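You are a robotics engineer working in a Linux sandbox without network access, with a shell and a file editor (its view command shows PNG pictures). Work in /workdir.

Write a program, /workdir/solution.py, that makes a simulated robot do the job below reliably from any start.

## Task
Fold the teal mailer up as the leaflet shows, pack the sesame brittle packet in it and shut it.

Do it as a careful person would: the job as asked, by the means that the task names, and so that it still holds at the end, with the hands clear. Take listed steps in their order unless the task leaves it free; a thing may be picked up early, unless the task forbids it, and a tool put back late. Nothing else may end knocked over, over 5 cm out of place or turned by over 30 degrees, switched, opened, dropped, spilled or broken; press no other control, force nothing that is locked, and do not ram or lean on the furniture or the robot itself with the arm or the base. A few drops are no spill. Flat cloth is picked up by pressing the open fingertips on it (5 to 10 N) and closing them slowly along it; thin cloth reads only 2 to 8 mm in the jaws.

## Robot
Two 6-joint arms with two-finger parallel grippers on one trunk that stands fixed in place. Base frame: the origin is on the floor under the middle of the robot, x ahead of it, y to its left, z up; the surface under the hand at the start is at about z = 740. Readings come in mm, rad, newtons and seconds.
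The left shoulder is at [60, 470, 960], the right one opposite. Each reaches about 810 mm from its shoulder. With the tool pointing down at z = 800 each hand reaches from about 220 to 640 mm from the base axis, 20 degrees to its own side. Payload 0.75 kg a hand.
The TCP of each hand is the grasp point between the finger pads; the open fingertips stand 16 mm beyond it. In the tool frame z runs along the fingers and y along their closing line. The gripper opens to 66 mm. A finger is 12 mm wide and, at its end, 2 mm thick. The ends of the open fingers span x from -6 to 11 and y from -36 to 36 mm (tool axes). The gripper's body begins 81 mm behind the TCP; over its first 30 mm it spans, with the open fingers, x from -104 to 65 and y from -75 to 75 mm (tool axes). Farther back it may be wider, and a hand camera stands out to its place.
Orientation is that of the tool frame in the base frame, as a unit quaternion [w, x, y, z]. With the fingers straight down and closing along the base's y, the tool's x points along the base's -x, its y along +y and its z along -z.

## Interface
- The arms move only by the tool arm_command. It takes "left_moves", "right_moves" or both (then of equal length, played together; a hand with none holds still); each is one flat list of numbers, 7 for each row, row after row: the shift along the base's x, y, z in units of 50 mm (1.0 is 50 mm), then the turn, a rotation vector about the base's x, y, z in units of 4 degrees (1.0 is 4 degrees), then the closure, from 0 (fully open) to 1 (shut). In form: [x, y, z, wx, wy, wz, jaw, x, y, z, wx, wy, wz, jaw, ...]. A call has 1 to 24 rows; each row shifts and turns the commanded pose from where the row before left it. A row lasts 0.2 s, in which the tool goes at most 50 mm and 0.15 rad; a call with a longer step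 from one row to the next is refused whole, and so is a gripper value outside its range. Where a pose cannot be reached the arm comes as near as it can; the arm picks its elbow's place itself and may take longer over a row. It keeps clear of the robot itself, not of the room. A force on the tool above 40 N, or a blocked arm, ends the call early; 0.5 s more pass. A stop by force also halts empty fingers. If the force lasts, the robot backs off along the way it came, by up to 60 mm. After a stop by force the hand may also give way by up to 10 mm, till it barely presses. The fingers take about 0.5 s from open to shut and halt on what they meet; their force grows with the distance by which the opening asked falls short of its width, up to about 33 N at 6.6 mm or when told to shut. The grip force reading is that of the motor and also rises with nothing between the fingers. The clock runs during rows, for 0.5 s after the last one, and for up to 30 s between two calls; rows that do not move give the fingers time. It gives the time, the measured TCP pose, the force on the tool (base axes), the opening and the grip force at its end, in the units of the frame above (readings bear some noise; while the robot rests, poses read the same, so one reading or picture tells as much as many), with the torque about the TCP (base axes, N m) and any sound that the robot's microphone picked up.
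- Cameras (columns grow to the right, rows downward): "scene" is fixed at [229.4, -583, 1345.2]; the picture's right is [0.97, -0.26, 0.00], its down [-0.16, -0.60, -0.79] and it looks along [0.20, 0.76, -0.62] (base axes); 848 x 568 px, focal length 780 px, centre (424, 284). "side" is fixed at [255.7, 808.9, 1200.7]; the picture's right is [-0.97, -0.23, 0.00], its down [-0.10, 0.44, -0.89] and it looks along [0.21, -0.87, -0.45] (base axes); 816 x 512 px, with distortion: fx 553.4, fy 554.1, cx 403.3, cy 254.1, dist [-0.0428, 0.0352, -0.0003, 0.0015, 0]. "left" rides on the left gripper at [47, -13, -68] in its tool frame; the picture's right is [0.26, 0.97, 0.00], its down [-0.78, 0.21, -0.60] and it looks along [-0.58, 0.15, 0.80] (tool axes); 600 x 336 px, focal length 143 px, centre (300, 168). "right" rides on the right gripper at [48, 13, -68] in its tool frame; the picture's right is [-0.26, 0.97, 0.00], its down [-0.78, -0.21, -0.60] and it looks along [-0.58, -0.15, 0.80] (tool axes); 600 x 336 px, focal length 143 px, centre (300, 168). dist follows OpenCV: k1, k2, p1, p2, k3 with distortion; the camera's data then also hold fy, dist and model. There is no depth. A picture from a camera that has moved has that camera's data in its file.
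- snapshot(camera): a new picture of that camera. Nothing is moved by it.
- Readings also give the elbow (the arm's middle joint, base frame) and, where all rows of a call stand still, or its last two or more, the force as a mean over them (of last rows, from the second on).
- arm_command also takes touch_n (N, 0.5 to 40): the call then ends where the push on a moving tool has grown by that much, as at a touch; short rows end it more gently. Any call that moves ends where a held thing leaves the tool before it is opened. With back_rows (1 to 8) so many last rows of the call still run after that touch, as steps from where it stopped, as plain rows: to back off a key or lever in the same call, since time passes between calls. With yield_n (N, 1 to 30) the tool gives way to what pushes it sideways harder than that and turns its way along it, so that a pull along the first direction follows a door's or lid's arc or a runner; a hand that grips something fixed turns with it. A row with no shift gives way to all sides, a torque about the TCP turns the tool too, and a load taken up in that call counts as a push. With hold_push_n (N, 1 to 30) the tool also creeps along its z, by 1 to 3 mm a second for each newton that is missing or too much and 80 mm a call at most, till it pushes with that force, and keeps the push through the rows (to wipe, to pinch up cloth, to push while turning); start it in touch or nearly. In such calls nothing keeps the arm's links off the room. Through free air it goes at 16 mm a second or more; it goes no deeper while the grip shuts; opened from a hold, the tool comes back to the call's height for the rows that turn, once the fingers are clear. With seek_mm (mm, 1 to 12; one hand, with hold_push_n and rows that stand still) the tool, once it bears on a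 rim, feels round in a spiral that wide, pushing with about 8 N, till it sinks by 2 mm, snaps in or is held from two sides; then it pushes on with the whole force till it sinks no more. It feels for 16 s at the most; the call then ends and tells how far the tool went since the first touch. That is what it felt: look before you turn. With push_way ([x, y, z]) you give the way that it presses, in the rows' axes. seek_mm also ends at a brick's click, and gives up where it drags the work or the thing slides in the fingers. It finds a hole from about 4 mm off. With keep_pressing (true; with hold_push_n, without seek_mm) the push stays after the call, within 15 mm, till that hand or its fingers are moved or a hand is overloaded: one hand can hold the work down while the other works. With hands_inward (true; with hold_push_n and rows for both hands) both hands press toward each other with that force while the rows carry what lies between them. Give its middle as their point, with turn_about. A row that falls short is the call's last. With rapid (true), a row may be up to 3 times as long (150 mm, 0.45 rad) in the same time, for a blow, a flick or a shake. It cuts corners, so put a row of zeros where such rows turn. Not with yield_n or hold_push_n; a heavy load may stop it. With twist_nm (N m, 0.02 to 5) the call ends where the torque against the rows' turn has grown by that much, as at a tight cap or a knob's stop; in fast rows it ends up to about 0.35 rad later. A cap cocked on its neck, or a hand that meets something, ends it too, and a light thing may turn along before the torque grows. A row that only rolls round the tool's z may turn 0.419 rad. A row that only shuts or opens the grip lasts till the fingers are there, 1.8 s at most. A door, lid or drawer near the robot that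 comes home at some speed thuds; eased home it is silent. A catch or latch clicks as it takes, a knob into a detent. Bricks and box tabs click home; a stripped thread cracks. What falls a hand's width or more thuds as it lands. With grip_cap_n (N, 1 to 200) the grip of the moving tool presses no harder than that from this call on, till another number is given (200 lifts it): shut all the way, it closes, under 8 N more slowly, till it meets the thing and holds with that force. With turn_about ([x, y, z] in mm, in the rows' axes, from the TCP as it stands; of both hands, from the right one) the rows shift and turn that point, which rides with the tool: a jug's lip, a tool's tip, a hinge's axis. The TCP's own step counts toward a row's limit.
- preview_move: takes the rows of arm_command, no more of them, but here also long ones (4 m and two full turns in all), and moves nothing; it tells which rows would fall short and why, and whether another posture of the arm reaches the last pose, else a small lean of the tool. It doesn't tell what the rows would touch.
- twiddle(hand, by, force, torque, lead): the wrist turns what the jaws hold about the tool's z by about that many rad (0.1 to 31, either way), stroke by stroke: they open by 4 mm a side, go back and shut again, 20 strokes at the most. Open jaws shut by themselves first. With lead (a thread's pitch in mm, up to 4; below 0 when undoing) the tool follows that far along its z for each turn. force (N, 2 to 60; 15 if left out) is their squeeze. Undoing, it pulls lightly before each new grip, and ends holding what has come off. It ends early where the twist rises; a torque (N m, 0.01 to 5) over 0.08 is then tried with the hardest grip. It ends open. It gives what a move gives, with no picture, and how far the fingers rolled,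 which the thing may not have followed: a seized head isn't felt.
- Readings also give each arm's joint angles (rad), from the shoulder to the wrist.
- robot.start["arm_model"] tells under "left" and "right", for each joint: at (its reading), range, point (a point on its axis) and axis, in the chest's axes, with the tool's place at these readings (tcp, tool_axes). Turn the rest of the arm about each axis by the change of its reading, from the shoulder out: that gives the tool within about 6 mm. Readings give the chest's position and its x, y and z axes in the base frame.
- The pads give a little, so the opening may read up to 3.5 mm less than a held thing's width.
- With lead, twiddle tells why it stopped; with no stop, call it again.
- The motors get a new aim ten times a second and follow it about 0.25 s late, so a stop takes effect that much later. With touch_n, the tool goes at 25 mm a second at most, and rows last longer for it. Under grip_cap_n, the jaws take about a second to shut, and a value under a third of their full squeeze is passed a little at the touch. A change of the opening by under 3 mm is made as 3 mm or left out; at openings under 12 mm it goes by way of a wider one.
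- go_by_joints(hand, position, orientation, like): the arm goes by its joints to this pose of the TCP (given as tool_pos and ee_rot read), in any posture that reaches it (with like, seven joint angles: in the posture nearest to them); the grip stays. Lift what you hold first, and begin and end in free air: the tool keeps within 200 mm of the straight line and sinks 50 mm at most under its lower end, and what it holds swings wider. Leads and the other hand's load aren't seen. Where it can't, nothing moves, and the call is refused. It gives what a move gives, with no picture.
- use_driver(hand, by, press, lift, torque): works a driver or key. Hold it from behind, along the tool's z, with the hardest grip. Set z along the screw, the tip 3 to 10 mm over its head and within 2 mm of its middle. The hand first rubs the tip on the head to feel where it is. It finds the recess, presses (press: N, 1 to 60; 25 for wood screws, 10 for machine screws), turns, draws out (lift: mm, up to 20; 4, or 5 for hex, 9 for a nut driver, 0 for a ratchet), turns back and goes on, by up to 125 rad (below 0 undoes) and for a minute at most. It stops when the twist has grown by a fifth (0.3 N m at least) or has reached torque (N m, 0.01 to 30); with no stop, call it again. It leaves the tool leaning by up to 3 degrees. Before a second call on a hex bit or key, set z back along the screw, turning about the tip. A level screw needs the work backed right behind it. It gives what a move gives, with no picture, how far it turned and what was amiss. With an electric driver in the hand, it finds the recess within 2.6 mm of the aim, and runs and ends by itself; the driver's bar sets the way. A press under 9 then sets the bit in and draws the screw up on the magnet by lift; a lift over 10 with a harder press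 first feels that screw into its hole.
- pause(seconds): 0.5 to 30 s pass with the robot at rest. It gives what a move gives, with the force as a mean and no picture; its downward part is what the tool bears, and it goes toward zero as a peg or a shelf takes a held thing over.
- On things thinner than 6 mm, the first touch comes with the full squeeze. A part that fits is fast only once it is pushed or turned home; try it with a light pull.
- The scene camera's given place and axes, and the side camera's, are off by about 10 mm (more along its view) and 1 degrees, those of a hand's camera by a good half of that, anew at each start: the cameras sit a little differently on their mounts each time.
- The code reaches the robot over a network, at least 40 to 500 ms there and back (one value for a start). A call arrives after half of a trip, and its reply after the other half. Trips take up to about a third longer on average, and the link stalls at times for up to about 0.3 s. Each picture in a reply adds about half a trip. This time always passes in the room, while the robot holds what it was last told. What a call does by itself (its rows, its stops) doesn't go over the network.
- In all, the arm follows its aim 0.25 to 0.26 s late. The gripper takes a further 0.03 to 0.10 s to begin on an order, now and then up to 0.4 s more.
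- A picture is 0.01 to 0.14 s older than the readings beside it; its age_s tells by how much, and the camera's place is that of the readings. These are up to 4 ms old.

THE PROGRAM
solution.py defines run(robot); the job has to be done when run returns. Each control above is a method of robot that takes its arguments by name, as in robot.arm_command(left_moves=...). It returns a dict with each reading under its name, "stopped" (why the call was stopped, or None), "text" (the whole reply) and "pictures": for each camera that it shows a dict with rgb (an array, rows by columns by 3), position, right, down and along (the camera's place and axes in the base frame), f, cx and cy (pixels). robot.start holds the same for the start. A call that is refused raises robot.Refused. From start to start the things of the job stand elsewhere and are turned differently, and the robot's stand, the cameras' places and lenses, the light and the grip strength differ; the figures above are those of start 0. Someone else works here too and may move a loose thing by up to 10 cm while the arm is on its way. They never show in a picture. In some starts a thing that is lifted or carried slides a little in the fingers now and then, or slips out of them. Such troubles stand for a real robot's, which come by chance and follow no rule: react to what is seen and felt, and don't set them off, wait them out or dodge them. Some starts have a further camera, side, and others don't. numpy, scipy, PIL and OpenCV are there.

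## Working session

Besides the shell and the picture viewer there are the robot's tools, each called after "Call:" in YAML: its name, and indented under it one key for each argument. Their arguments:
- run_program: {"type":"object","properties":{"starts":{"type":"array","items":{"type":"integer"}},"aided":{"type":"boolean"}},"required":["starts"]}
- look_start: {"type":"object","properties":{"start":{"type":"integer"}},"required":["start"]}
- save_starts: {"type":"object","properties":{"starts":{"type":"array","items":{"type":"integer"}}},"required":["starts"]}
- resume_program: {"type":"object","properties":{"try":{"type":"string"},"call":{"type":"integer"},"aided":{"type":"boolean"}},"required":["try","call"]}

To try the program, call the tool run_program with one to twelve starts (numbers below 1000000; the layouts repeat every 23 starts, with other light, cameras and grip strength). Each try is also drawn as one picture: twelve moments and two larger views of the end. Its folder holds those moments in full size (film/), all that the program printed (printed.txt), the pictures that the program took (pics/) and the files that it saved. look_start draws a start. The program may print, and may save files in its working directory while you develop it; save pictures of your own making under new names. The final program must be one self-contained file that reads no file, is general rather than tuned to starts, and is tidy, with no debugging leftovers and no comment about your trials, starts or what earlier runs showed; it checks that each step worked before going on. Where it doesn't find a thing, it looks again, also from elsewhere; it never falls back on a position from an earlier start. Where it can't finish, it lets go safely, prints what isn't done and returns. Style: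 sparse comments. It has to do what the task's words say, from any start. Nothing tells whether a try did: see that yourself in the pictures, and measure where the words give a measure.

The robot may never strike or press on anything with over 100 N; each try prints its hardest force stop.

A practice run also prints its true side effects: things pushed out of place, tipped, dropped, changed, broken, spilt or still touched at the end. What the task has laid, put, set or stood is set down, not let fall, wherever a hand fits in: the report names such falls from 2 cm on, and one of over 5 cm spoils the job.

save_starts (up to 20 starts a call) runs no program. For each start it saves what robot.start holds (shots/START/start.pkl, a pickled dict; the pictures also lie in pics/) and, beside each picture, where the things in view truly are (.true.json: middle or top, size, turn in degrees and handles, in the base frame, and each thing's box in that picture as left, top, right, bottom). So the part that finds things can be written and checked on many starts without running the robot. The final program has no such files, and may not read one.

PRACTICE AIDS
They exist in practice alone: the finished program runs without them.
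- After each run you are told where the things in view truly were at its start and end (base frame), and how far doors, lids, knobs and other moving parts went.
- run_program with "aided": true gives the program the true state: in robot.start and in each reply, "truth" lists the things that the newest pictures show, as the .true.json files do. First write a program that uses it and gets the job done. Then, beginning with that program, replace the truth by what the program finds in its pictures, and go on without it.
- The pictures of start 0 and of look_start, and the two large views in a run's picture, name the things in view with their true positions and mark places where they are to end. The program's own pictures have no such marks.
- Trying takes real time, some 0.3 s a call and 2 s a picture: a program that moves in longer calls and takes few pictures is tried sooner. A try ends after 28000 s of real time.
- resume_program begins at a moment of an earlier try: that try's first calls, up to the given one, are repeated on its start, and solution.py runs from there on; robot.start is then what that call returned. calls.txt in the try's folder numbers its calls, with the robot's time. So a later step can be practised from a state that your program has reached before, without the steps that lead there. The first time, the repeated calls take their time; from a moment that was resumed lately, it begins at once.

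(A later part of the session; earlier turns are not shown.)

```bash
cd /workdir && cat core.py
```

```text
import re

import numpy as np
from scipy.optimize import least_squares
from scipy.spatial.transform import Rotation

TABLE = 740.0
HANDS = ("left", "right")
DOWN = np.array([0.0, 0.0, -1.0])
TIP = np.array([3.3, 0.0, 16.0])
JAW = np.array([0.0, 33.0, 0.0])
SLACK = (0, 0, 0)


class Trouble(Exception):
    """A step did not go as meant; the caller may look again and repeat it."""


def unit(v):
    v = np.asarray(v, float)
    return v / np.linalg.norm(v)


def turn(rotvec):
    return Rotation.from_rotvec(rotvec).as_matrix()


def rotvec(R):
    return Rotation.from_matrix(R).as_rotvec()


def about_z(degrees):
    return turn([0, 0, np.radians(degrees)])


def cos_sin(degrees):
    return np.cos(np.radians(degrees)), np.sin(np.radians(degrees))


def wrap(degrees):
    return (degrees + 180) % 360 - 180


def tool_axes(lean_x, lean_y, camera):
    """Fingers down, the hand leaning by these degrees, its camera side toward that azimuth."""
    z = -unit([np.tan(np.radians(lean_x)), np.tan(np.radians(lean_y)), 1])
    x = np.array([*cos_sin(camera), 0])
    x = unit(x - z * (x @ z))
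    return np.stack([x, np.cross(z, x), z], 1)


class Arm:
    """Kinematics of one arm, in the six joints that move."""

    MOVING = [0, 1, 3, 4, 5, 6]

    def __init__(self, start, name):
        model, chest = start["arm_model"][name], np.array([0, 0, 960.0])
        self.q0 = np.array(model["at"])[self.MOVING]
        self.range = np.array(model["range"])[self.MOVING]
        self.range[1, 1] -= 0.12
        self.points = np.array(model["point"])[self.MOVING] + chest
        self.axes = np.array([unit(model["axis"][j]) for j in self.MOVING])
        self.cross = [np.cross(np.eye(3), a) for a in self.axes]
        self.p0 = np.array(model["tcp"]) + chest
        self.R0 = Rotation.from_matrix(np.array(model["tool_axes"]).T).as_matrix()

    def chain(self, q):
        R, t, axes, points = np.eye(3), np.zeros(3), [], []
        for axis, point, K, d in zip(self.axes, self.points, self.cross, q - self.q0):
            axes.append(R @ axis)
            points.append(R @ point + t)
            r = np.eye(3) + np.sin(d) * K + (1 - np.cos(d)) * K @ K
            t, R = t + R @ (point - r @ point), R @ r
        return R @ self.p0 + t, R @ self.R0, np.array(axes), np.array(points)

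    def pose(self, q):
        return self.chain(q)[:2]

    def solve(self, p, R, q):
        for _ in range(30):
            p1, R1, axes, points = self.chain(q)
            miss = np.r_[p - p1, 200 * rotvec(R @ R1.T)]
            if np.abs(miss).max() < 0.02:
                break
            J = np.vstack([np.cross(axes, p1 - points).T, 200 * axes.T])
            step = np.linalg.solve(J.T @ J + 4 * np.eye(6), J.T @ miss)
            q = np.clip(q + step * min(1, 0.3 / np.abs(step).max()), *self.range.T)
        return q, np.linalg.norm(miss)

    def posture(self, p, R, near=None):
        """Joints for a pose with the wrist unflipped, or None."""
        heading = np.arctan2(*(p - self.points[0])[1::-1]) - np.arctan2(*(self.p0 - self.points[0])[1::-1])
        seeds = [np.array([self.q0[0] + heading * self.axes[0, 2], 0.6, 1.2, 0, 1.3, roll]) for roll in (0, 2, -2)]
        for seed in seeds if near is None else [near]:
            q, miss = self.solve(p, R, seed)
            if miss < 1 and (near is not None or abs(q[3]) < 2 and q[4] > 0.15):
                return q
        return None


class Hand:
    """Turns wanted joint angles into rows that make up for the soft joints' sag and friction."""

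    STIFFNESS = np.array([220, 235, 260, 75, 100, 30.0])

    def __init__(self, start, name):
        self.name, self.arm, self.error = name, Arm(start, name), np.zeros(6)
        self.read(start)
        self.q, self.sent = self.measured.copy(), self.reading
        self.sense, self.push = np.zeros(6), np.zeros(3)
        self.tip, self.jaw = TIP, 0.0

    def read(self, reply):
        w, x, y, z = reply[self.name + "_ee_rot"]
        self.reading = np.array(reply[self.name + "_tool_pos"], float), Rotation.from_quat([x, y, z, w]).as_matrix()
        self.force = np.array(reply[self.name + "_wrist_force"], float)
        self.opening = reply[self.name + "_opening"]
        self.joints = self.arm.solve(*self.reading, np.array(reply[self.name + "_joint angles"])[Arm.MOVING])[0]
        self.measured = self.joints + self.error
        self.p, self.R = self.arm.pose(self.measured)

    def correct(self, error):
        """Take the joints to lie this far from their readings."""
        self.q, self.error, self.measured = self.q + error - self.error, error, self.joints + error
        self.p, self.R = self.arm.pose(self.measured)

    def at(self):
        return self.p + self.R @ self.tip

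    def aim(self):
        p, R = self.arm.pose(self.q)
        return p + R @ self.tip, R

    def ease(self, tip, R):
        """How many degrees a pose lies from the limits of wrist and elbow."""
        q = self.arm.posture(tip - R @ TIP, R)
        if q is None:
            return -90
        q, limits = np.degrees(q), np.degrees(self.arm.range)
        return min(q[4] - 19, 165 - abs(q[5]), 63 - q[1], limits[2, 1] - q[2] - 12)

    def command(self, q):
        p, R, axes, points = self.arm.chain(q)
        reach = np.hypot(*(points[4] - points[1])[:2])
        sag = np.array([0, -0.055 * reach, -5.5, 2, 0, 1.5])
        friction = np.array([2.8, 9 + 0.024 * reach, 7.3, 3.5, 4.7, 3.5])
        load = np.cross(axes, p + R @ self.tip - points) @ self.push / self.STIFFNESS
        return self.arm.pose(q - self.error + (sag + friction * self.sense + load) / 1000)

    def row(self, q, jaw, push):
        self.q, self.jaw, self.push = q, jaw, push
        (p0, R0), (p, R) = self.sent, self.command(q)
        self.sent = (p, R)
        return np.r_[(p - p0) / 50, rotvec(R @ R0.T) / np.radians(4), jaw]

    def levers(self, q):
        p, R, axes, points = self.arm.chain(q)
        return np.cross(axes, p + R @ self.tip - points)

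    def give(self, force):
        """How far the fingertip yields to a force."""
        J = self.levers(self.q)
        return J.T @ (J @ force / self.STIFFNESS) / 1000

    def reach(self, tip, R, q=None):
        """Joints for a pose, near the given ones; at the end of its reach the hand leans toward the shoulder."""
        axis = np.cross(DOWN, unit((tip - self.arm.points[0]) * [1, 1, 0]))
        for lean in np.arange(0, 0.22, 0.02):
            axes = turn(axis * lean) @ R
            found = self.arm.posture(tip - axes @ self.tip, axes, q)
            if found is not None:
                return found
        raise Trouble(f"the {self.name} arm cannot reach {np.round(tip)}")

    def line(self, way, step):
        """Joint path through waypoints (tip, axes, jaw, push); what is None or left out stays."""
        now, q, path = [*self.aim(), self.jaw, self.push], self.q, []
        for point in way:
            new = [old if v is None else np.asarray(v, float) for v, old in zip([*point, *[None] * 4], now)]
            shift, spin = new[0] - now[0], rotvec(new[1] @ now[1].T)
            n = int(max((np.linalg.norm(shift) + 20 * np.linalg.norm(spin)) / step, np.linalg.norm(spin) / 0.1)) + 1
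            for k in np.arange(1, n + 1) / n:
                q = self.reach(now[0] + shift * k, turn(spin * k) @ now[1], q)
                path.append((q, float(now[2] + (new[2] - now[2]) * k), now[3] + (new[3] - now[3]) * k))
            now = new
        return path

    def swing(self, tip, R, jaw):
        """Joint path straight to a pose, for travel through free air."""
        goal = self.reach(tip, R)
        n = int(np.max(np.abs(goal - self.q) / [0.07, 0.07, 0.08, 0.12, 0.12, 0.13])) + 2
        return [(self.q + (goal - self.q) * k / n, jaw, np.zeros(3)) for k in range(1, n + 1)]


class Rig:
    """Both hands and the calls that move them."""

    carrying, clicks = False, 0

    def __init__(self, robot):
        self.robot = robot
        self.left, self.right = self.hands = [Hand(robot.start, name) for name in HANDS]

    def take(self, reply):
        for hand in self.hands:
            hand.read(reply)
        self.clicks += sum(line.count("click") for line in reply["text"].split("\n") if line.startswith("heard"))
        return reply

    def play(self, paths, **options):
        """Send the hands along joint paths together."""
        n = max(len(path) for path in paths.values())
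        paths = {hand: path + [path[-1]] * (n - len(path)) for hand, path in paths.items()}
        rows = {}
        for hand, path in paths.items():
            path = [(hand.q, hand.jaw, hand.push)] + path
            steps = np.diff([q for q, _, _ in path], axis=0)
            rows[hand] = []
            for point, step in zip(path, [steps[0], *steps]):
                hand.sense = np.where(np.abs(step) > 3e-4, np.sign(step), hand.sense)
                rows[hand].append(hand.row(*point))
        size = np.max([np.maximum(np.linalg.norm(r[:, :3], axis=1), np.linalg.norm(r[:, 3:6], axis=1) / 2.14)
                       for r in map(np.array, rows.values())], axis=0)
        cuts = (size * 1.01).astype(int) + 1
        for hand in rows:
            rows[hand] = np.array(rows[hand])
            rows[hand][:, :6] /= cuts[:, None]
            rows[hand] = np.repeat(rows[hand], cuts, axis=0)
        for first in range(0, cuts.sum(), 24):
            moves = {hand.name + "_moves": r[first:first + 24].ravel().tolist() for hand, r in rows.items()}
            reply = self.take(self.robot.arm_command(**moves, **options))
            why = reply["stopped"] or ("an arm fell short" if "out of reach" in reply["text"] else None)
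            if why:
                row = re.search(r"row (\d+)", why)
                done = min(max(np.searchsorted(np.cumsum(cuts), first + int(row[1]) if row else first) - 1, 0), n - 1)
                for hand in paths:
                    hand.q, hand.jaw, hand.push = paths[hand][done]
                if "held thing" in why and not self.carrying:
                    for hand in self.hands:
                        self.anchor(hand)
                    return self.play({hand: path[min(done + 1, n - 1):] for hand, path in paths.items()}, **options)
                for hand in self.hands:
                    hand.q, hand.push, hand.sent = hand.measured.copy(), np.zeros(3), hand.reading
                raise Trouble(why)
        return reply

    def move(self, hand, *way, step=20, **options):
        return self.play({hand: hand.line(way, step)}, **options)

    def bear(self, hand, point, force):
        """Push with a force on something that the fingertip rests against at a point."""
        q = hand.line([(point,)], 1000)[-1][0]
        hand.q, hand.sense = q, np.sign(hand.levers(q) @ force)
        self.play({hand: [(q, hand.jaw, (hand.push + force) / 2), (q, hand.jaw, force)]})

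    def press(self, hand, force):
        """Bear down till the fingertip rests on something, and keep that push."""
        spot, free = hand.aim()[0], -hand.give(DOWN * force)[2]
        for _ in range(8):
            before = hand.at()
            self.bear(hand, (*spot[:2], before[2]), DOWN * force)
            sunk = before[2] - hand.at()[2]
            if sunk < 0.6 * free:
                spot = hand.at()
            if sunk < 0.6 + 0.1 * free:
                return
        raise Trouble(f"the {hand.name} hand found nothing to press on")

    def anchor(self, hand):
        """Repeat a hand's command as an absolute move; after a stop, the pose that rows start from is not known."""
        p, R = hand.sent = hand.command(hand.q)
        x, y, z, w = Rotation.from_matrix(R).as_quat().tolist()
        self.take(self.robot.go_by_joints(hand=hand.name, position=p.tolist(), orientation=[w, x, y, z],
                                          like=np.insert(hand.q, 2, 0).tolist()))

    def ease_off(self, hand):
        """Rise a little from wherever the hand is, and from there on know its commanded pose."""
        hand.q = hand.arm.solve(hand.p - DOWN * 12, hand.R, hand.measured)[0]
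        hand.sense, hand.push = np.sign(hand.q - hand.measured), np.zeros(3)
        self.anchor(hand)
```

```bash
cd /workdir && cat sight.py
```

```text
import cv2
from scipy.ndimage import maximum_filter

from core import *

HALF = 1.35


def flat_pattern():
    """Panels as name: (parent, a point on the crease, the way out from it, outline), u along the box, v to the lid."""
    def mirrored(half):
        return half + [(-u, v) for u, v in half[::-1]]

    def arc(u, v, radius, end):
        return [(u + radius * c, v + radius * s) for c, s in map(cos_sin, np.linspace(0, end, 5))]
    panels = {"base": (None, (0, 0), (0, 1), mirrored([(85.9, -54), (85.9, 54)])),
              "front": ("base", (0, -54), (0, -1), mirrored([(83.5, -54), (83.5, -107.8)] + arc(0, -107.8, 10.5, 80))),
              "back": ("base", (0, 54), (0, 1), mirrored([(83.5, 54), (83.5, 107)])),
              "lid": ("back", (0, 107), (0, 1), mirrored([(76, 107), (76, 211.6)])),
              "tuck": ("lid", (0, 211.6), (0, 1), mirrored([(70.4, 211.6)] + arc(48.4, 238.3, 22, 90)))}
    ear = [(82.4, 56.7), (130, 56.7), (133.3, 60), (133.3, 89.7), (108, 104), (82.4, 106)]
    wing = [(74.5, 206.5), (119.3, 191), (119.3, 155), (112, 141), (103, 127.8), (91, 116), (79, 108.8), (74.5, 108.8)]
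    for s, side in ((-1, "left "), (1, "right ")):
        for name, parent, outline in (
                ("front ear", "front", [(u, -v) for u, v in ear]), ("back ear", "back", ear),
                ("outer", "base", [(85.9, 55.5), (138.8, 55.5), (138.8, -55.5), (85.9, -55.5)]),
                ("top", side + "outer", [(138.8, 51.5), (145.6, 51.5), (145.6, -51.5), (138.8, -51.5)]),
                ("inner", side + "top", [(145.6, 51.3), (198.7, 48.5), (198.7, -48.5), (145.6, -51.3)]),
                ("wing", "lid", wing)):
            panels[side + name] = (parent, (s * outline[0][0], 0), (s, 0), [(s * u, v) for u, v in outline])
    return panels


class Blank:
    """The mailer as flat panels of board on hinges."""

    GRAIN, CORNER = 0.25, np.array([-210, -115])

    def __init__(self):
        panels = flat_pattern()
        self.names = list(panels)
        self.parent = [self.names.index(p[0]) if p[0] else -1 for p in panels.values()]
        self.pivot = np.array([(*p[1], 0) for p in panels.values()], float)
        self.axis = np.array([(p[2][1], -p[2][0], 0) for p in panels.values()], float)
        count = len(panels)
        self.carries, self.joined = np.eye(count, dtype=bool), np.zeros((count, count + 1), bool)
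        self.map, rims = np.full((1530, 1680), count, np.uint8), []
        for k, (_, _, _, outline) in enumerate(panels.values()):
            if k:
                self.carries[:, k] |= self.carries[:, self.parent[k]]
                self.joined[k, self.parent[k]] = self.joined[self.parent[k], k] = True
            rims += self.cut(np.array(outline, float), k, k)
        for corner in ((1, 1), (1, -1), (-1, 1), (-1, -1)):
            rims += self.cut(np.array([(75.4, 18.3), (80, 18.3), (80, 40.4), (75.4, 40.4)]) * corner, 0, count)
        rims = np.array(rims)
        self.rim, self.outward, self.rim_panel = rims[:, :3], rims[:, 3:6], rims[:, 6].astype(int)
        coarse = self.map[20::44, 20::44]
        v, u = np.nonzero(coarse < count)
        self.dots, self.dot_panel = np.c_[(np.c_[u, v] * 44 + 20) * self.GRAIN + self.CORNER, 0 * u], coarse[v, u]
        solid = cv2.morphologyEx(np.pad(coarse < count, 4).astype("u1"), cv2.MORPH_CLOSE, np.ones((3, 3)))
        self.inner_dots = self.dots[cv2.erode(solid, np.ones((5, 5)))[v + 4, u + 4] > 0]

    def cut(self, outline, panel, fill):
        """Paint an outline into the map; gives points along it with their outward directions."""
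        cv2.fillPoly(self.map, [np.round((outline - self.CORNER) / self.GRAIN).astype("i4")], fill)
        sense = np.sign(cv2.contourArea(outline.astype("f4"), oriented=True)) * (1 if fill == panel else -1)
        points = []
        for a, b in zip(outline, np.roll(outline, -1, 0)):
            n, (du, dv) = max(1, int(np.linalg.norm(b - a) / 4)), sense * unit(b - a)
            points += [(*(a + (b - a) * (k + 0.5) / n), 0, dv, -du, 0, panel) for k in range(n)]
        return points

    def frames(self, shape):
        """Axes and origin of each panel for a pose (x, y, yaw) followed by the hinge angles."""
        spins = turn(self.axis * np.radians(shape[2:2 + len(self.names), None]))
        R, t = [about_z(shape[2])], [np.array([*shape[:2], TABLE + HALF])]
        for parent, pivot, spin in list(zip(self.parent, self.pivot, spins))[1:]:
            t.append(t[parent] + R[parent] @ (pivot - spin @ pivot))
            R.append(R[parent] @ spin)
        return np.array(R), np.array(t)

    def cast(self, frames, eye, rays):
        """Which panel each ray meets first (-1 for none), and whether on a teal face rather than a cut edge."""
        depth, panel, teal = np.full(len(rays), np.inf), np.full(len(rays), -1), np.zeros(len(rays), bool)
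        for k, (R, t) in enumerate(zip(*frames)):
            origin, way = (eye - t) @ R, rays @ R + 1e-9
            reach = (np.sign(origin[2]) * np.array([[HALF], [0], [-HALF]]) - origin[2]) / way[:, 2]
            u, v = [np.clip((origin[i] - self.CORNER[i] + reach * way[:, i]) / self.GRAIN + 0.5, 0, n - 1).astype(int)
                    for i, n in enumerate(self.map.shape[::-1])]
            found = self.map[v, u]
            hit = (found == k).any(0) & (reach[1] > 0) & (reach[1] < depth)
            depth[hit], panel[hit] = reach[1, hit], k
            teal[hit] = ((found[0] == k) | self.joined[k, found[0]])[hit]
        return panel, teal

    def contour(self, frames, view):
        """Visible edges of the teal: points, their panels, pixels and the picture's directions out of the teal."""
        R, t = (f[self.rim_panel] for f in frames)
        middle, outward = np.einsum("nij,nj->ni", R, self.rim) + t, np.einsum("nij,nj->ni", R, self.outward)
        near = R[:, :, 2] * HALF * np.sign(((view.eye - t) * R[:, :, 2]).sum(1, keepdims=True))
        index = np.r_[np.arange(len(t)), np.nonzero(((view.eye - middle) * outward).sum(1) > 0)[0]]
        points = np.r_[middle + near, (middle - near)[index[len(t):]]]
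        seen = view.shows(points)
        points, index = points[seen], index[seen]
        pixels = view.pixels(points)
        along = view.pixels(points + np.cross(R[index, :, 2], outward[index])) - pixels
        spacing = np.linalg.norm(along, axis=1) + 1e-9
        normals = along[:, ::-1] * [1, -1] / spacing[:, None]
        aside = normals @ view.axes[:, :2].T * (view.depth(points) / view.focal[0])[:, None]
        rays = np.concatenate([points + k * aside - view.eye for k in (-0.7, 0.7, -1.8, 1.8)])
        panel, teal = (a.reshape(4, -1) for a in self.cast(frames, view.eye, rays))
        keep = (panel[:2] == self.rim_panel[index]).any(0) & (teal[0] != teal[1]) & (teal[:2] == teal[2:]).all(0)
        normals *= np.where(teal[0], 1, -1)[:, None]
        return points[keep], self.rim_panel[index][keep], pixels[keep], normals[keep], 4 * spacing[keep]


def sample(image, pixels):
    return cv2.remap(image, *np.moveaxis(pixels.astype("f4"), -1, 0), cv2.INTER_LINEAR, borderMode=cv2.BORDER_REPLICATE)


class View:
    """A picture with its camera's place, and what in it is teal or is the dark robot."""

    def __init__(self, name, picture):
        self.name, self.rgb = name, picture["rgb"]
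        self.eye = np.array(picture["position"], float)
        self.axes = Rotation.from_matrix(np.array([picture[k] for k in ("right", "down", "along")]).T).as_matrix()
        self.given = (self.eye, self.axes)
        self.focal = np.array([picture["f"], picture.get("fy", picture["f"])], float)
        self.centre, self.lens = np.array([picture["cx"], picture["cy"]]) - 0.5, picture.get("dist")
        rgb = cv2.GaussianBlur(self.rgb.astype("f4"), (0, 0), 0.7)
        some = rgb[::4, ::4].reshape(-1, 3) + 1
        greys = np.r_[some[(some.min(1) > 0.72 * some.max(1)) & (some.max(1) > np.median(some.max(1)))], np.ones((300, 3))]
        red, green, blue = cv2.split(rgb / np.median(greys / greys[:, 1:2], axis=0).astype("f4"))
        self.warmth = np.log((red + 6) / (blue + 6))
        self.light, self.chroma = np.maximum(red, np.maximum(green, blue)), (green + blue) / 2 - red
        self.purity = self.chroma / (self.light + 12) * (np.abs(green - blue) < 0.6 * np.abs(self.chroma) + 8)
        self.teal = np.clip((self.purity - 0.2) / 0.15, 0, 1)
        dark = (self.light < 0.45 * np.percentile(self.light, 92)) & (np.abs(self.chroma) < 13)
        self.dark = cv2.dilate(cv2.morphologyEx(dark.astype("f4"), cv2.MORPH_OPEN, np.ones((6, 6))), np.ones((5, 5)))

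    def depth(self, points):
        return (points - self.eye) @ self.axes[:, 2]

    def pixels(self, points):
        local = (points - self.eye) @ self.axes
        flat = local[..., :2] / np.maximum(local[..., 2:], 1)
        if self.lens is not None:
            r2 = np.minimum((flat * flat).sum(-1, keepdims=True), 2)
            flat = flat * (1 + r2 * (self.lens[0] + r2 * (self.lens[1] + r2 * self.lens[4])))
        return flat * self.focal + self.centre

    def shows(self, points):
        pixels = self.pixels(points)
        return (self.depth(points) > 15) & ((pixels > 2) & (pixels < np.array(self.light.shape[::-1]) - 3)).all(-1)

    def scan(self, image, points, weights, poses, beyond=0):
        """For each pose of a grid, the weighted sum of an image over the points of a thing that lies so."""
        image, (shifts, yaws) = np.pad(image.astype("f4"), 1, constant_values=beyond), poses
        return np.array([sample(image, self.pixels(shifts[:, None] + points @ about_z(yaw).T) + 1) @ weights for yaw in yaws])

    def edges(self, pixels, normals, reach):
        """Offsets along the normals, and for each of them whether the teal ends there, facing the same way."""
        steps = np.arange(-reach - 3, reach + 3.1, 0.5)
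        line = pixels[:, None] + steps[:, None] * normals[:, None]
        before, after = (sample(self.chroma, line + s * normals[:, None, ::-1] * [1, -1]) for s in (-1.2, 1.2))
        chroma, purity = (before + after + sample(self.chroma, line)) / 3, sample(self.purity, line)
        drop = chroma[:, 4:-8] - chroma[:, 8:-4]
        inside, outside = purity[:, 2:-10], np.minimum(purity[:, 8:-4], purity[:, 10:-2])
        found = (inside > 0.28) & (outside < 0.62 * inside) & (drop > 0.2 * chroma[:, 2:-10] + 2)
        found &= (np.abs(before - after)[:, 6:-6] < 0.6 * drop) & (sample(self.dark, line[:, 8:-4]) < 0.5)
        left, middle, right = drop[:, :-2], drop[:, 1:-1], drop[:, 2:]
        found = found[:, 1:-1] & (middle >= left) & (middle > right)
        return steps[7:-7] + 0.25 * (left - right) / np.minimum(left + right - 2 * middle, -1e-6) * found, found


def find_mount(hand, view):
    """Where the hand's camera sits in the tool frame, from the outline of the fingertips in its picture."""
    eye, axes = (view.eye - hand.p) @ hand.R, hand.R.T @ view.axes
    half, points, tangents = hand.opening / 2, [], []
    for s in (-1, 1):
        for a, b, n in (((-9.7, half + 2.4, -8), (-2, half + 0.2, 14), 10), ((0.7, half, 16), (5.9, half, 16), 6),
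                        ((8.6, half + 4.6, 13), (12.5, half + 10.9, -4), 10)):
            points += list(np.linspace(a, b, n) * [1, s, 1])
            tangents += [s * unit(np.subtract(b, a)) * [1, s, 1]] * n
    points = np.array(points)

    def pixels(points, change):
        view.eye, view.axes = eye + change[:3], turn(change[3:]) @ axes
        return view.pixels(points)
    along = pixels(points + tangents, np.zeros(6)) - pixels(points, np.zeros(6))
    normals = along[:, ::-1] * [1, -1] / np.linalg.norm(along, axis=1, keepdims=True)
    shifts = np.mgrid[-18:18.1:1.5, -12:12.1:1.5, -18:18.1:1.5].reshape(3, -1).T
    tried, level = pixels(points - shifts[:, None], np.zeros(6)), np.log(view.light + 10)
    contrast = np.clip(sample(level, tried + 2 * normals) - sample(level, tried - 2 * normals), -0.2, 0.4).mean(1)
    change, steps = np.r_[shifts[contrast.argmax()], 0, 0, 0], np.arange(-4, 4.1, 0.25)
    for _ in range(3):
        guess = pixels(points, change)
        profile = sample(view.light, guess[:, None] + steps[:, None] * normals[:, None])
        rise = profile[:, 4:] - profile[:, :-4]
        peak = np.maximum(rise - 0.6 * rise.max(1, keepdims=True), 0) + 1e-9
        seen, trust = guess + (peak @ steps[2:-2] / peak.sum(1))[:, None] * normals, (rise.max(1) > 5) / 0.4
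        change = least_squares(lambda c: np.r_[((pixels(points, c) - seen) * normals).sum(1) * trust,
                                               c / [5, 5, 5, 0.009, 0.009, 0.009]], change, loss="soft_l1").x
    return eye + change[:3], turn(change[3:]) @ axes


class Fit:
    """A state fitted to pictures, with how much of each panel's edge was expected in them and how much found."""

    def __init__(self, x, cov, found, expected):
        self.x, self.cov, self.found, self.expected = x, cov, found, expected
        self.share, self.score = (found.sum() + 4) / (expected.sum() + 6), 1.6 * found.sum() - 0.6 * expected.sum()


class Belief:
    """The mailer's pose and hinge angles and the errors of arms and fixed cameras, with their covariance."""

    SLOTS = {"left": (19, 43), "right": (25, 49), "scene": (31,), "side": (37,)}
    JOINTS = np.array([7, 5, 5, 40, 25, 40]) / 1000
    PLAY = np.array([1.5, 3, 4, 6, 6, 6]) / 1000

    def __init__(self, hands):
        self.blank, self.hands = Blank(), {hand.name: hand for hand in hands}
        self.x = np.r_[400, 130, np.zeros(17), [0, -0.006, -0.006, 0, 0.014, 0] * 2, np.zeros(24)]
        camera = [12, 12, 12, 0.016, 0.016, 0.016]
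        spread = np.r_[15, 15, 4, np.full(16, 0.3), self.JOINTS, self.JOINTS, camera, camera, self.PLAY, self.PLAY]
        self.cov = np.diag(spread ** 2)
        self.last_joints, self.free = {hand.name: hand.joints for hand in hands}, np.ones(19)

    def index(self, hinge):
        return self.blank.names.index(hinge) + 2

    def error(self, name, x):
        return sum(x[slot:slot + 6] for slot in self.SLOTS[name])

    def expect(self, hinge, angle, spread):
        i = self.index(hinge)
        if self.free[i]:
            self.cov[i], self.cov[:, i] = 0, 0
            self.x[i], self.cov[i, i] = angle, spread ** 2

    def fix(self, hinge, angle):
        self.expect(hinge, angle, 0.3)
        self.free[self.index(hinge)] = 0

    def loosen(self, shift, hinges=0.0):
        """Allow for the mailer having slid by about so many mm, and its creased hinges having turned a little."""
        spread = np.r_[shift, shift, 0.4 * shift, hinges * np.where(np.abs(self.x[3:19]) > 3, 1, 0.15)]
        self.cov[:19, :19] += np.diag(self.free * spread ** 2)

    def forget_play(self, hand):
        """The part of an arm's error that depends on its posture holds only near where it was seen."""
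        slot, keep = self.SLOTS[hand.name][1], np.ones(len(self.x))
        kept = keep[slot:slot + 6] = 0.9 * np.exp(-np.linalg.norm(hand.joints - self.last_joints[hand.name]) / 0.8)
        self.x, self.cov = self.x * keep, self.cov * keep * keep[:, None]
        self.cov[slot:slot + 6, slot:slot + 6] += np.diag((1 - kept ** 2) * self.PLAY ** 2)
        self.last_joints[hand.name] = hand.joints

    def adopt(self, fit):
        self.x, self.cov = fit.x.copy(), fit.cov.copy()
        for name, hand in self.hands.items():
            hand.correct(self.error(name, self.x))

    def aim(self, view, x):
        """Put a view's camera where a state has it; gives its turning and sliding with each of its six errors."""
        error = self.error(view.name, x)
        if view.name in self.hands:
            hand = self.hands[view.name]
            p, R, axes, points = hand.arm.chain(view.joints + error)
            view.eye, view.axes = p + R @ hand.mount[0], R @ hand.mount[1]
            return axes, np.cross(points, axes)
        view.eye, view.axes = view.given[0] + error[:3], turn(error[3:]) @ view.given[1]
        return np.r_[np.zeros((3, 3)), np.eye(3)], np.r_[np.eye(3), np.cross(view.eye, np.eye(3))]

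    def measure(self, view, x):
        """The mailer's edges in a view, and how many pixels each moves with each number of the state."""
        blank, (spins, slides) = self.blank, self.aim(view, x)
        R, t = frames = blank.frames(x)
        points, panels, pixels, normals, spacing = blank.contour(frames, view)
        slope = np.stack([((view.pixels(points + d * 0.1) - pixels) * normals).sum(1) / 0.1 for d in np.eye(3)], 1)
        moment, J = np.cross(points, slope), np.zeros((len(points), len(x)))
        axes, pivots = np.einsum("nij,nj->ni", R, blank.axis), np.einsum("nij,nj->ni", R, blank.pivot) + t
        axes[0] = -DOWN
        J[:, :2] = slope[:, :2]
        J[:, 2:19] = np.radians(moment @ axes.T + slope @ np.cross(pivots, axes).T) * blank.carries[:, panels].T
        for slot in self.SLOTS[view.name]:
            J[:, slot:slot + 6] = -moment @ spins.T - slope @ slides.T
        noise = np.hypot(0.5, 0.5 * np.linalg.norm(slope, axis=1))
        return pixels, normals, J, noise, np.minimum(spacing / 6, 1), panels

    def refine(self, views, x, narrowing=(1, 0.7, 0.5, 0.35, 0.22, 0.14, 0.08, 0.04, 0)):
        """Draw the model's edges onto the pictures', from a first guess, with the belief as the prior."""
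        prior, count = np.linalg.inv(self.cov), len(self.blank.names)
        for share in narrowing:
            A, b, found, expected = prior.copy(), prior @ (self.x - x), np.zeros(count), np.zeros(count)
            for view in views:
                pixels, normals, J, noise, weight, panels = self.measure(view, x)
                if len(J):
                    spread = np.hypot(noise, np.minimum(share * np.sqrt(((J @ self.cov) * J).sum(1)), 16))
                    offsets, ends = view.edges(pixels, normals, int(min(2.5 * spread.max(), 36)) + 1)
                    odds = ends * np.exp(-0.5 * (offsets / spread[:, None]) ** 2)
                    miss, trust = (odds * offsets).sum(1) / (odds.sum(1) + 1e-9), odds.sum(1) / (odds.sum(1) + 0.05)
                    w = weight * trust / (6 * noise ** 2 + spread ** 2)
                    A, b = A + J.T @ (J * w[:, None]), b + J.T @ (w * miss)
                    hit, clear = odds.max(1) > 0.15, sample(view.dark, (pixels + 2 * normals)[None])[0] < 0.5
                    found += np.bincount(panels, weight * hit, count)
                    expected += np.bincount(panels, weight * (hit | clear), count)
            x = x + np.linalg.solve(A, b)
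        return Fit(x, np.linalg.inv(A), found, expected)

    def confirms(self, fit, hinge):
        i = self.index(hinge)
        carried = self.blank.carries[i - 2]
        return fit.cov[i, i] < 16 and fit.found[carried].sum() > 0.55 * fit.expected[carried].sum() + 1

    def sweep(self, views, x, hinge):
        """The state with the angle of one hinge that the pictures bear out best."""
        i, tries = self.index(hinge), []
        for angle in sorted(np.arange(-70, 171, 8), key=lambda a: abs(a - x[i])):
            self.expect(hinge, angle, 4)
            self.x[3:19] = np.where(np.arange(3, 19) == i, angle, x[3:19])
            tries.append((self.refine(views, self.x, (0.6,)).score - 0.02 * abs(angle - x[i]), self.x.copy()))
        self.x = max(tries, key=lambda t: t[0])[1]
        return self.x

    def search(self, views, x, reach, spin, step):
        """The state with the pose, near its own, at which the mailer lies best on what is teal in the pictures."""
        blank, poses = self.blank, pose_grid(x, reach, spin, step, 0.7 * step)
        R, t = (f[blank.dot_panel[::5]] for f in blank.frames(np.r_[0, 0, 0, x[3:]]))
        dots = np.einsum("nij,nj->ni", R, blank.dots[::5]) + t
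        for view in views:
            self.aim(view, x)
        scores = sum(v.scan(np.maximum(v.teal, 0.7 * v.dark), dots, np.ones(len(dots)), poses, 0.7) for v in views)
        return np.r_[best_pose(poses, scores), x[3:]]


def pose_grid(pose, reach, spin, step, spin_step):
    shifts = np.mgrid[-reach[0]:reach[0] + 0.1:step, -reach[1]:reach[1] + 0.1:step, :1].reshape(3, -1).T
    return shifts + [*pose[:2], 0], pose[2] + np.arange(-spin, spin + 0.1, spin_step)


def best_pose(poses, scores):
    yaw, shift = np.unravel_index(scores.argmax(), scores.shape)
    return np.array([*poses[0][shift, :2], wrap(poses[1][yaw])])


def find_packet(views, near, reach, top):
    """How well the pictures show a white label between the tan ends of a packet, and the packet's pose there."""
    def mean(image, us, vs):
        points = np.array([(u, v, top) for u in us for v in vs])
        return view.scan(image, points, np.full(len(points), 1 / len(points)), poses)
    poses, scores = pose_grid(np.array([*near[:2], 0]), reach, 85, 4, 10), []
    for view in views:
        tan = np.clip(view.warmth, -0.12, 0.6)
        tinted = np.maximum(tan, -0.3 - view.warmth) + 0.2 * view.dark + view.teal
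        ends, label, beyond = ([mean(image, s * np.array(us), vs) for s in (-1, 1)] for image, us, vs in (
            (tan, [44], (-15, -5, 5, 15)), (tinted, (10, 28), (-12, 12)), (tan, [66], (-36, -8, 8, 36))))
        rim = mean(tan, (-27, -9, 9, 27), (-22, 22))
        scores.append(1.3 * np.minimum(*ends) + 0.7 * rim - 1.5 * np.maximum(*label) - 0.5 * np.minimum(*beyond))
    scores, rows = np.maximum(scores, 0), len(np.unique(poses[0][:, 0]))
    agreed = np.linalg.norm([maximum_filter(s.max(0).reshape(rows, -1), 7).ravel() for s in scores], axis=0)
    scores *= np.linalg.norm(poses[0] - poses[0][agreed.argmax()], axis=1) < 25
    best = scores.max((1, 2)).argmax()
    view, poses = views[best], pose_grid(best_pose(poses, scores[best]), (6, 6), 9, 0.75, 1)
    tan = np.clip((view.warmth - 0.2) / 0.35, 0, 1)
    frame = 0.7 * mean(tan, (-48, -39.5, 39.5, 48), (-16, 0, 16)) + 0.3 * mean(tan, (-30, -10, 10, 30), (-22, 22))
    return agreed.max(), best_pose(poses, frame - mean(tan, (-34.5, -12, 12, 34.5), (-17.5, 0, 17.5)))


def find_corner(views, pose):
    """The grey table's near edge (x) and right end (y), where the floor and the wooden table begin."""
    xs, ys = np.arange(150, 560, 3), np.arange(-450, pose[1] + 150, 3)
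    points, grey = np.stack(np.meshgrid(xs, ys, [TABLE], indexing="ij"), -1)[:, :, 0], 0
    for view in views:
        evidence = np.where(view.dark > 0, -0.1, np.where(view.warmth < 0.2, 1, -1)).astype("f4")
        grey += sample(evidence, view.pixels(points)) * view.shows(points)
    gain = np.sign(grey)[::-1, ::-1].cumsum(0).cumsum(1)[::-1, ::-1]
    i, j = np.unravel_index(gain.argmax(), gain.shape)
    return np.array([xs[i], ys[j]], float)
```

```bash
cd /workdir && sed -n 1,330p steps.py
```

```text
from sight import *

UPRIGHT = 96
MIDDLE = np.array([0, 45.0, 0])


def laid(pose, points):
    """Where points of a thing lie when it has this pose on the table."""
    return np.asarray(points, float) @ about_z(pose[2]).T + [*pose[:2], TABLE]


def between(start, goal, count, share=1.0):
    """Poses on the way from one to another, turning about the blank's middle."""
    first, last, spin = laid(start, MIDDLE), laid(goal, MIDDLE), wrap(goal[2] - start[2])
    return [np.r_[(first + k * (last - first) - about_z(start[2] + k * spin) @ MIDDLE)[:2], start[2] + k * spin]
            for k in np.linspace(0, share, count)]


class Hinge:
    """A crease, seen from the place on it where a finger works: points by angle and radius."""

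    def __init__(self, point, out, up=(0, 0, 1), camera=0, aside=(0, 0)):
        self.point, self.out, self.up, self.aside = (np.array(v, float) for v in (point, out, up, aside))
        self.camera = camera

    def along(self, angle):
        c, s = cos_sin(angle)
        return c * self.out + s * self.up

    def at(self, angle, radius):
        return self.point + radius * self.along(angle)

    def lean(self, lean):
        """A number leans the hand outward from the hinge; a tuple gives its axes in full."""
        return (*self.out[:2] * lean + self.aside, self.camera) if np.isscalar(lean) else lean

    def outer_tip(self, opening):
        """In the tool frame, the tip of the finger that stands farther out from the hinge."""
        return TIP + JAW * opening / 66 * np.sign(tool_axes(0, 0, self.camera)[:, 1] @ self.out)

    def force(self, angle, inward, around):
        return -inward * self.along(angle) + around * self.along(angle + 90)


class Watcher(Rig):
    """Keeps track of the mailer through all cameras."""

    def __init__(self, robot):
        super().__init__(robot)
        self.belief, self.cameras = Belief(self.hands), list(robot.start["pictures"])
        for hand in self.hands:
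            hand.mount = find_mount(hand, View(hand.name, robot.start["pictures"][hand.name]))
        self.doubts = {}

    @property
    def pose(self):
        return self.belief.x[:3].copy()

    def angle(self, hinge):
        return self.belief.x[self.belief.index(hinge)]

    def off(self, pose):
        """How far the mailer lies from a pose, a degree counting as 2.5 mm."""
        return max(np.linalg.norm(self.pose[:2] - pose[:2]), 2.5 * abs(wrap(self.pose[2] - pose[2])))

    def expect(self, angles, spread=7):
        """Hinges should now stand at these angles; the next inspection finds out whether they do."""
        for hinge, angle in angles.items():
            self.doubts.setdefault(hinge, self.angle(hinge))
            self.belief.expect(hinge, angle, spread)

    def doubt(self, hinges):
        self.expect({hinge: self.angle(hinge) for hinge in hinges if self.belief.free[self.belief.index(hinge)]})

    def views(self, cameras):
        views = []
        for name in cameras:
            views.append(View(name, self.robot.snapshot(camera=name)["pictures"][name]))
            if name in HANDS:
                views[-1].joints = self.belief.hands[name].joints
                self.belief.forget_play(self.belief.hands[name])
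            self.belief.aim(views[-1], self.belief.x)
        return views

    def look(self, hand):
        """Set a hand right by its own picture of the mailer; where that does not fit, all cameras are asked."""
        belief, views = self.belief, self.views([hand.name])
        belief.loosen(0.7, 1)
        fit = belief.refine(views, belief.x)
        if fit.share < 0.62:
            belief.loosen(4, 7)
            fit = max(fit, belief.refine(views, belief.x), key=lambda f: f.score)
        self.note("look", hand, fit)
        if fit.share < 0.55:
            self.inspect()
        else:
            belief.adopt(fit)

    def inspect(self, reach=(120, 120), spin=45):
        """Find the mailer and the hinges in doubt in all cameras, searching where they are not as expected."""
        belief, views = self.belief, self.views(self.cameras)
        belief.loosen(3, 2)
        fit = belief.refine(views, belief.x)
        if fit.share < 0.68:
            belief.loosen(15)
            belief.x = belief.search(views, belief.search(views, belief.x, reach, spin, 14), (15, 15), 9, 5)
            fit = max(fit, belief.refine(views, belief.refine(views, belief.x).x), key=lambda f: f.score)
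        hinges = sorted(self.doubts, key=belief.index)
        if not all(belief.confirms(fit, hinge) for hinge in hinges):
            self.note("doubt " + str([h for h in hinges if not belief.confirms(fit, h)]), None, fit)
            first = fit
            for guess in ({}, self.doubts):
                belief.adopt(first)
                for hinge in hinges:
                    belief.expect(hinge, guess.get(hinge, self.angle(hinge)), 6)
                belief.loosen(1.5)
                for hinge in hinges:
                    belief.sweep(views, belief.x.copy(), hinge)
                other = belief.refine(views, belief.x)
                fit = other if other.score > max(fit.score, first.score + 4) else fit
        self.note("inspect", None, fit)
        if fit.share < 0.5:
            raise Trouble("the mailer cannot be made out")
        belief.adopt(fit)
        self.doubts = {}
        for view in views:
            belief.aim(view, belief.x)
        return views


class Folder(Watcher):
    """The moves of the hands on the mailer; points and axes are in the mailer's frame."""

    HOME = {"left": (330, 270, 990), "right": (330, -230, 990)}
    again = 0

    def way(self, vector):
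        return about_z(self.pose[2]) @ np.asarray(vector, float)

    def place(self, point):
        return laid(self.pose, point)

    def local(self, hand):
        return about_z(-self.pose[2]) @ (hand.at() - self.place((0, 0, 0)))

    def axes(self, lean_u, lean_v, camera):
        return self.way(tool_axes(lean_u, lean_v, camera))

    def go(self, hand, *way, **options):
        """Move through waypoints (tip, axes, jaw, push) given in the mailer's frame."""
        def world(point=None, axes=None, jaw=None, push=None):
            return (None if point is None else self.place(point), None if axes is None else self.axes(*axes),
                    jaw, None if push is None else self.way(push))
        return self.move(hand, *[world(*w) for w in way], **options)

    def enter(self, hand, point, axes, jaw, tip, height=130, via=(0, 0), clear=14):
        """Travel to a place high over a point and come down to just above it."""
        hand.tip, point = tip, np.array(point, float)
        high, pose = np.array([point[0] + via[0], point[1] + via[1], height]), self.pose
        low = np.array([high[0], high[1], min(height, point[2] + clear + 25)])
        self.play({hand: hand.swing(self.place(high), self.axes(*axes), jaw)})
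        for way in ((), ((low, axes), (point + [0, 0, clear],))):
            if way:
                self.go(hand, *way, step=25)
            self.look(hand)
            if self.off(pose) > 20:
                raise Trouble("the mailer has moved")

    def leave(self, hand, height=130, via=(0, 0)):
        here = self.local(hand)
        self.go(hand, (here + [0, 0, 4], None, None, SLACK), (here + [*via, 25],),
                ((here[0] + via[0], here[1] + via[1], height),), step=30)

    def home(self, *hands, shift=(0, 0, 0)):
        for hand in hands:
            hand.tip = TIP
        self.play({h: h.swing(np.add(self.HOME[h.name], shift), tool_axes(0, 0, 180), 0) for h in hands})

    def hold(self, hand, point, axes, force=15, **entry):
        self.enter(hand, (*point, 3), axes, 1, TIP, **entry)
        self.go(hand, ((*point, 6),), step=6)
        self.press(hand, force)
        self.note("hold", hand)

    def arc(self, hand, hinge, *stations, step=15, **options):
        """Carry the fingertip round a hinge through stations (angle, radius, lean, force inward, force around)."""
        rows = [np.r_[a, r, hinge.lean(lean), inward, around] for a, r, lean, inward, around in stations]
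        rows = rows[:1] + [a + (b - a) * k for a, b in zip(rows, rows[1:])
                           for k in np.linspace(0, 1, int(abs(b[0] - a[0]) / 10) + 2)[1:]]
        return self.go(hand, *[(hinge.at(a, r), lean, None, hinge.force(a, inward, around))
                               for a, r, *lean, inward, around in rows], step=step, **options)

    def find_edge(self, hand, hinge, length, lean, inward, opening=66):
        """Land the open hand's outer finger outside a panel and slide it against the edge; gives its radius."""
        outside = hinge.at(0, length + 9)
        self.enter(hand, outside, hinge.lean(lean), 1 - opening / 66, hinge.outer_tip(opening))
        self.go(hand, (outside + [0, 0, 4],), step=5)
        self.press(hand, 6)
        hinge.point[2] = self.local(hand)[2]
        self.note("landed", hand)
        self.go(hand, (hinge.at(0, length + 5), None, None, hinge.force(0, 3, -4)),
                (hinge.at(0, length), None, None, hinge.force(0, 5, -4)), (None, None, None, hinge.force(0, inward, -3)), step=3)
        self.note("edge", hand)
        return min((self.local(hand) - hinge.point) @ hinge.out, length + 1)

    def peel(self, hand, hinge, length, angle):
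        """Raise a flat panel's edge by friction till its crease gives."""
        inward, around = 11 + min(self.again, 2), 2
        r = self.find_edge(hand, hinge, length, 20, inward)
        self.arc(hand, hinge, (4, r, 20, inward, 0.6), (14, r, 20, inward, around), (angle, r, 20, inward, around), step=12)
        self.note("peel", hand)
        self.arc(hand, hinge, (angle * 0.7, r, 20, inward / 2, 0), (angle * 0.45, r, 20, 0, 0),
                 (angle * 0.25, r + 4, 20, 0, 0), (angle * 0.25, r + 18, 20, 0, 0), step=12)
        self.note("peeled", hand)
        return r

    def slip_under(self, hand, hinge, edge, lean, height=2.5):
        self.go(hand, (hinge.at(0, edge + 14) + [0, 0, 8], hinge.lean(lean)), (hinge.at(0, edge + 10) + [0, 0, height],),
                step=8)
        self.go(hand, (hinge.at(0, edge - 7) + [0, 0, height],), step=5)
        self.note("under", hand)

    def crease_front(self):
        """Lift the blank by its lid, with the front wall held down, so that lid and front wall stay a little raised."""
        left, right = self.hands
        self.hold(right, (0, -66), (22, -28, 200), 13)
        lid = Hinge((-5, 107, 0), (0, 1, 0), camera=180, aside=(-10, 0))
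        r = self.peel(left, lid, 153.3, 32 + 2 * self.again) + 161
        front = Hinge(lid.point - [0, 161, 0], (0, 1, 0), camera=180, aside=(-10, 0))
        self.slip_under(left, front, r, 28)
        self.arc(left, front, (5, r - 14, 28, 0, 1.2), (40, r - 24, 28, 0, 1.2), (75, r - 36, 28, 0, 1.2), step=20)
        self.note("swept", left)
        self.arc(left, front, (70, r - 30, 28, 0, 0), (45, r - 18, 28, 0, 0), step=20)
        self.leave(right, height=110, via=(0, -20))
        self.arc(left, front, (40, r - 18, 28, 0, 0), (5, r - 16, 28, 0, 0), (4, r + 22, 28, 0, 0), step=20)
        self.leave(left, height=100)
        self.go(right, ((60, -140, 120),))
        self.expect({"front": 24, "lid": 10}, 5)

    def raise_front(self):
        left, right = self.hands
        self.hold(left, (-10, -12), (-30, 35, -130), 15, height=80)
        hinge = Hinge((35, -54, 0), (0, -1, 0), camera=180, aside=(22, 0))
        r = self.find_edge(right, hinge, 46, 24, 4, opening=33)
        self.arc(right, hinge, (10, r, 24, 5, 3), (30, min(r + 3, 45), 24, 5, 7), (55, 41, 24, 1, 8), (90, 42, 24, 0, 8),
                 (115, 44, 24, 2, 8), (133, 42, 24, 3, 9))
        self.robot.pause(seconds=10)
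        self.note("front over", right)
        self.arc(right, hinge, (128, 42, 24, 0, 0), (75, 45, 24, 0, 0), (65, 80, 24, 0, 0))
        self.leave(left, height=80, via=(-15, 25))
        self.go(right, ((120, -90, 110),))
        self.expect({"front": 82})

    def hold_flap(self):
        self.hold(self.right, (133, -30), (31, -24, -140), 13, height=80, via=(15, -5))

    def raise_back(self):
        """Swing the back wall over by the lid's edge, which creases it."""
        left = self.left
        self.hold_flap()
        hinge, r = Hinge((-15, 54, 0), (0, 1, 0), camera=180, aside=(-10, 0)), 203
        self.enter(left, hinge.at(0, r + 14), hinge.lean(32), 0, hinge.outer_tip(66))
        self.slip_under(left, hinge, r, 32)
        self.arc(left, hinge, (10, r - 10, 32, 0, 1.8), (60, r - 14, 32, 0, 1.8), (140, r - 16, 32, 0, 1.8), step=20)
        self.note("back 140", left)
        self.arc(left, hinge, (130, r - 16, 32, 0, 0), (66, r - 14, 32, 0, 0), (58, r + 22, 32, 0, 0),
                 (48, r + 22, 32, 0, 0), step=20)
        self.note("back free", left)

    def come_behind(self):
        self.hold_flap()
        hinge = Hinge((-15, 54, 0), (0, 1, 0), camera=180, aside=(-10, 0))
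        self.enter(self.left, hinge.at(30, 240), hinge.lean(44), 1, TIP, height=170)

    def overfold_back(self):
        """Lead the lid forward with the upper finger till the lower one lies on the back wall, and press that down."""
        left, right = self.hands
        hinge, left.tip = Hinge((0, 54, 0), (0, 1, 0), camera=180, aside=(-10, 0)), TIP

        def finger(angle, radius, opening, inward=0, around=0):
            return (hinge.at(angle, radius) + hinge.along(136) * opening / 2, hinge.lean(44), 1 - abs(opening) / 66,
                    hinge.force(angle, inward, around))
        self.go(left, finger(45, 215, -66), finger(45, 106, -66))
        self.go(left, *[finger(angle, 106, -66, 0, around) for angle, around in zip(range(55, 126, 10), np.linspace(0, 4, 8))],
                finger(122, 43, 66, 2, 6), finger(130, 43, 56, 3, 8), step=12)
        self.note("back 130", left)
        self.go(left, finger(138, 43, 40, 4, 10), finger(144, 43, 20, 5, 12), finger(149, 43, 0, 5, 13.5), step=5)
        self.note("back 149", left)
        self.expect({"back": 147, "lid": 7, "left back ear": -25, "right back ear": -25})
        self.leave(right, height=110, via=(22, -8))
        self.note("alone", left)
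        lid = Hinge((35, 8, 6), (0, -1, 0), camera=180, aside=(15, 0))
        self.enter(right, lid.at(19, 178), lid.lean(8), 1, TIP, height=140)
        self.arc(right, lid, (19, 178, 8, 0, 0), (24, 156, 8, 2, 2), (50, 152, 14, 1, 2.3), (86, 150, 24, 0, 2.3))
        self.note("lid back", right)
        self.robot.pause(seconds=5)
        self.arc(right, lid, (80, 150, 22, 0, 0), (45, 160, 12, 0, 0), (45, 195, 8, 0, 0))
        self.go(right, ((150, -90, 120),))
        self.note("lid free", left)
        self.expect({"back": 150, "lid": -30, "left back ear": -38, "right back ear": -38, "front": 81}, 9)
        self.belief.loosen(4)
        self.hold_flap()
        self.go(left, finger(138, 43, 30, 3, 7), finger(120, 43, 66, 3, 3), finger(95, 45, 66, 1, 0), finger(60, 55, 66),
                finger(35, 110, 0), finger(35, 170, 0), finger(45, 250, 0), step=12)
        self.note("back rest", left)
        self.expect({"back": 88, "lid": -26, "left back ear": -25, "right back ear": -25}, 9)
        self.leave(right, height=110, via=(22, -8))
        self.go(left, ((-40, 200, 260),))
        self.home(left)

    def wall(self, name, height):
        """Where the front or back wall stands at a height, along the box's width."""
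        return (54 + height / np.tan(np.radians(self.angle(name)))) * (1 if name == "back" else -1)

    def side_of(self, hand):
        return 1 if hand is self.right else -1

    def pinch_front(self, hand, off_middle, lean):
        """Take the front wall between the fingers; once the wings are folded, only its middle is free."""
        s, height, via = self.side_of(hand), 37, -4
        if self.angle(hand.name + " wing") > 40:
            off_middle, lean, height, via = -8, 10, 29, -25
        self.enter(hand, (off_middle * s, self.wall("front", height), height), (lean * s, 0, -90 - 90 * s), 0.4, TIP,
                   height=120, clear=67 - height, via=(0, via))
        self.go(hand, ((off_middle * s, self.wall("front", height), height),), (None, None, 1), (), (), step=8)
        self.belief.loosen(2)

    def clamp(self, hand):
        self.pinch_front(hand, 35, 28)
        self.bear(hand, hand.at(), DOWN * 11)
```

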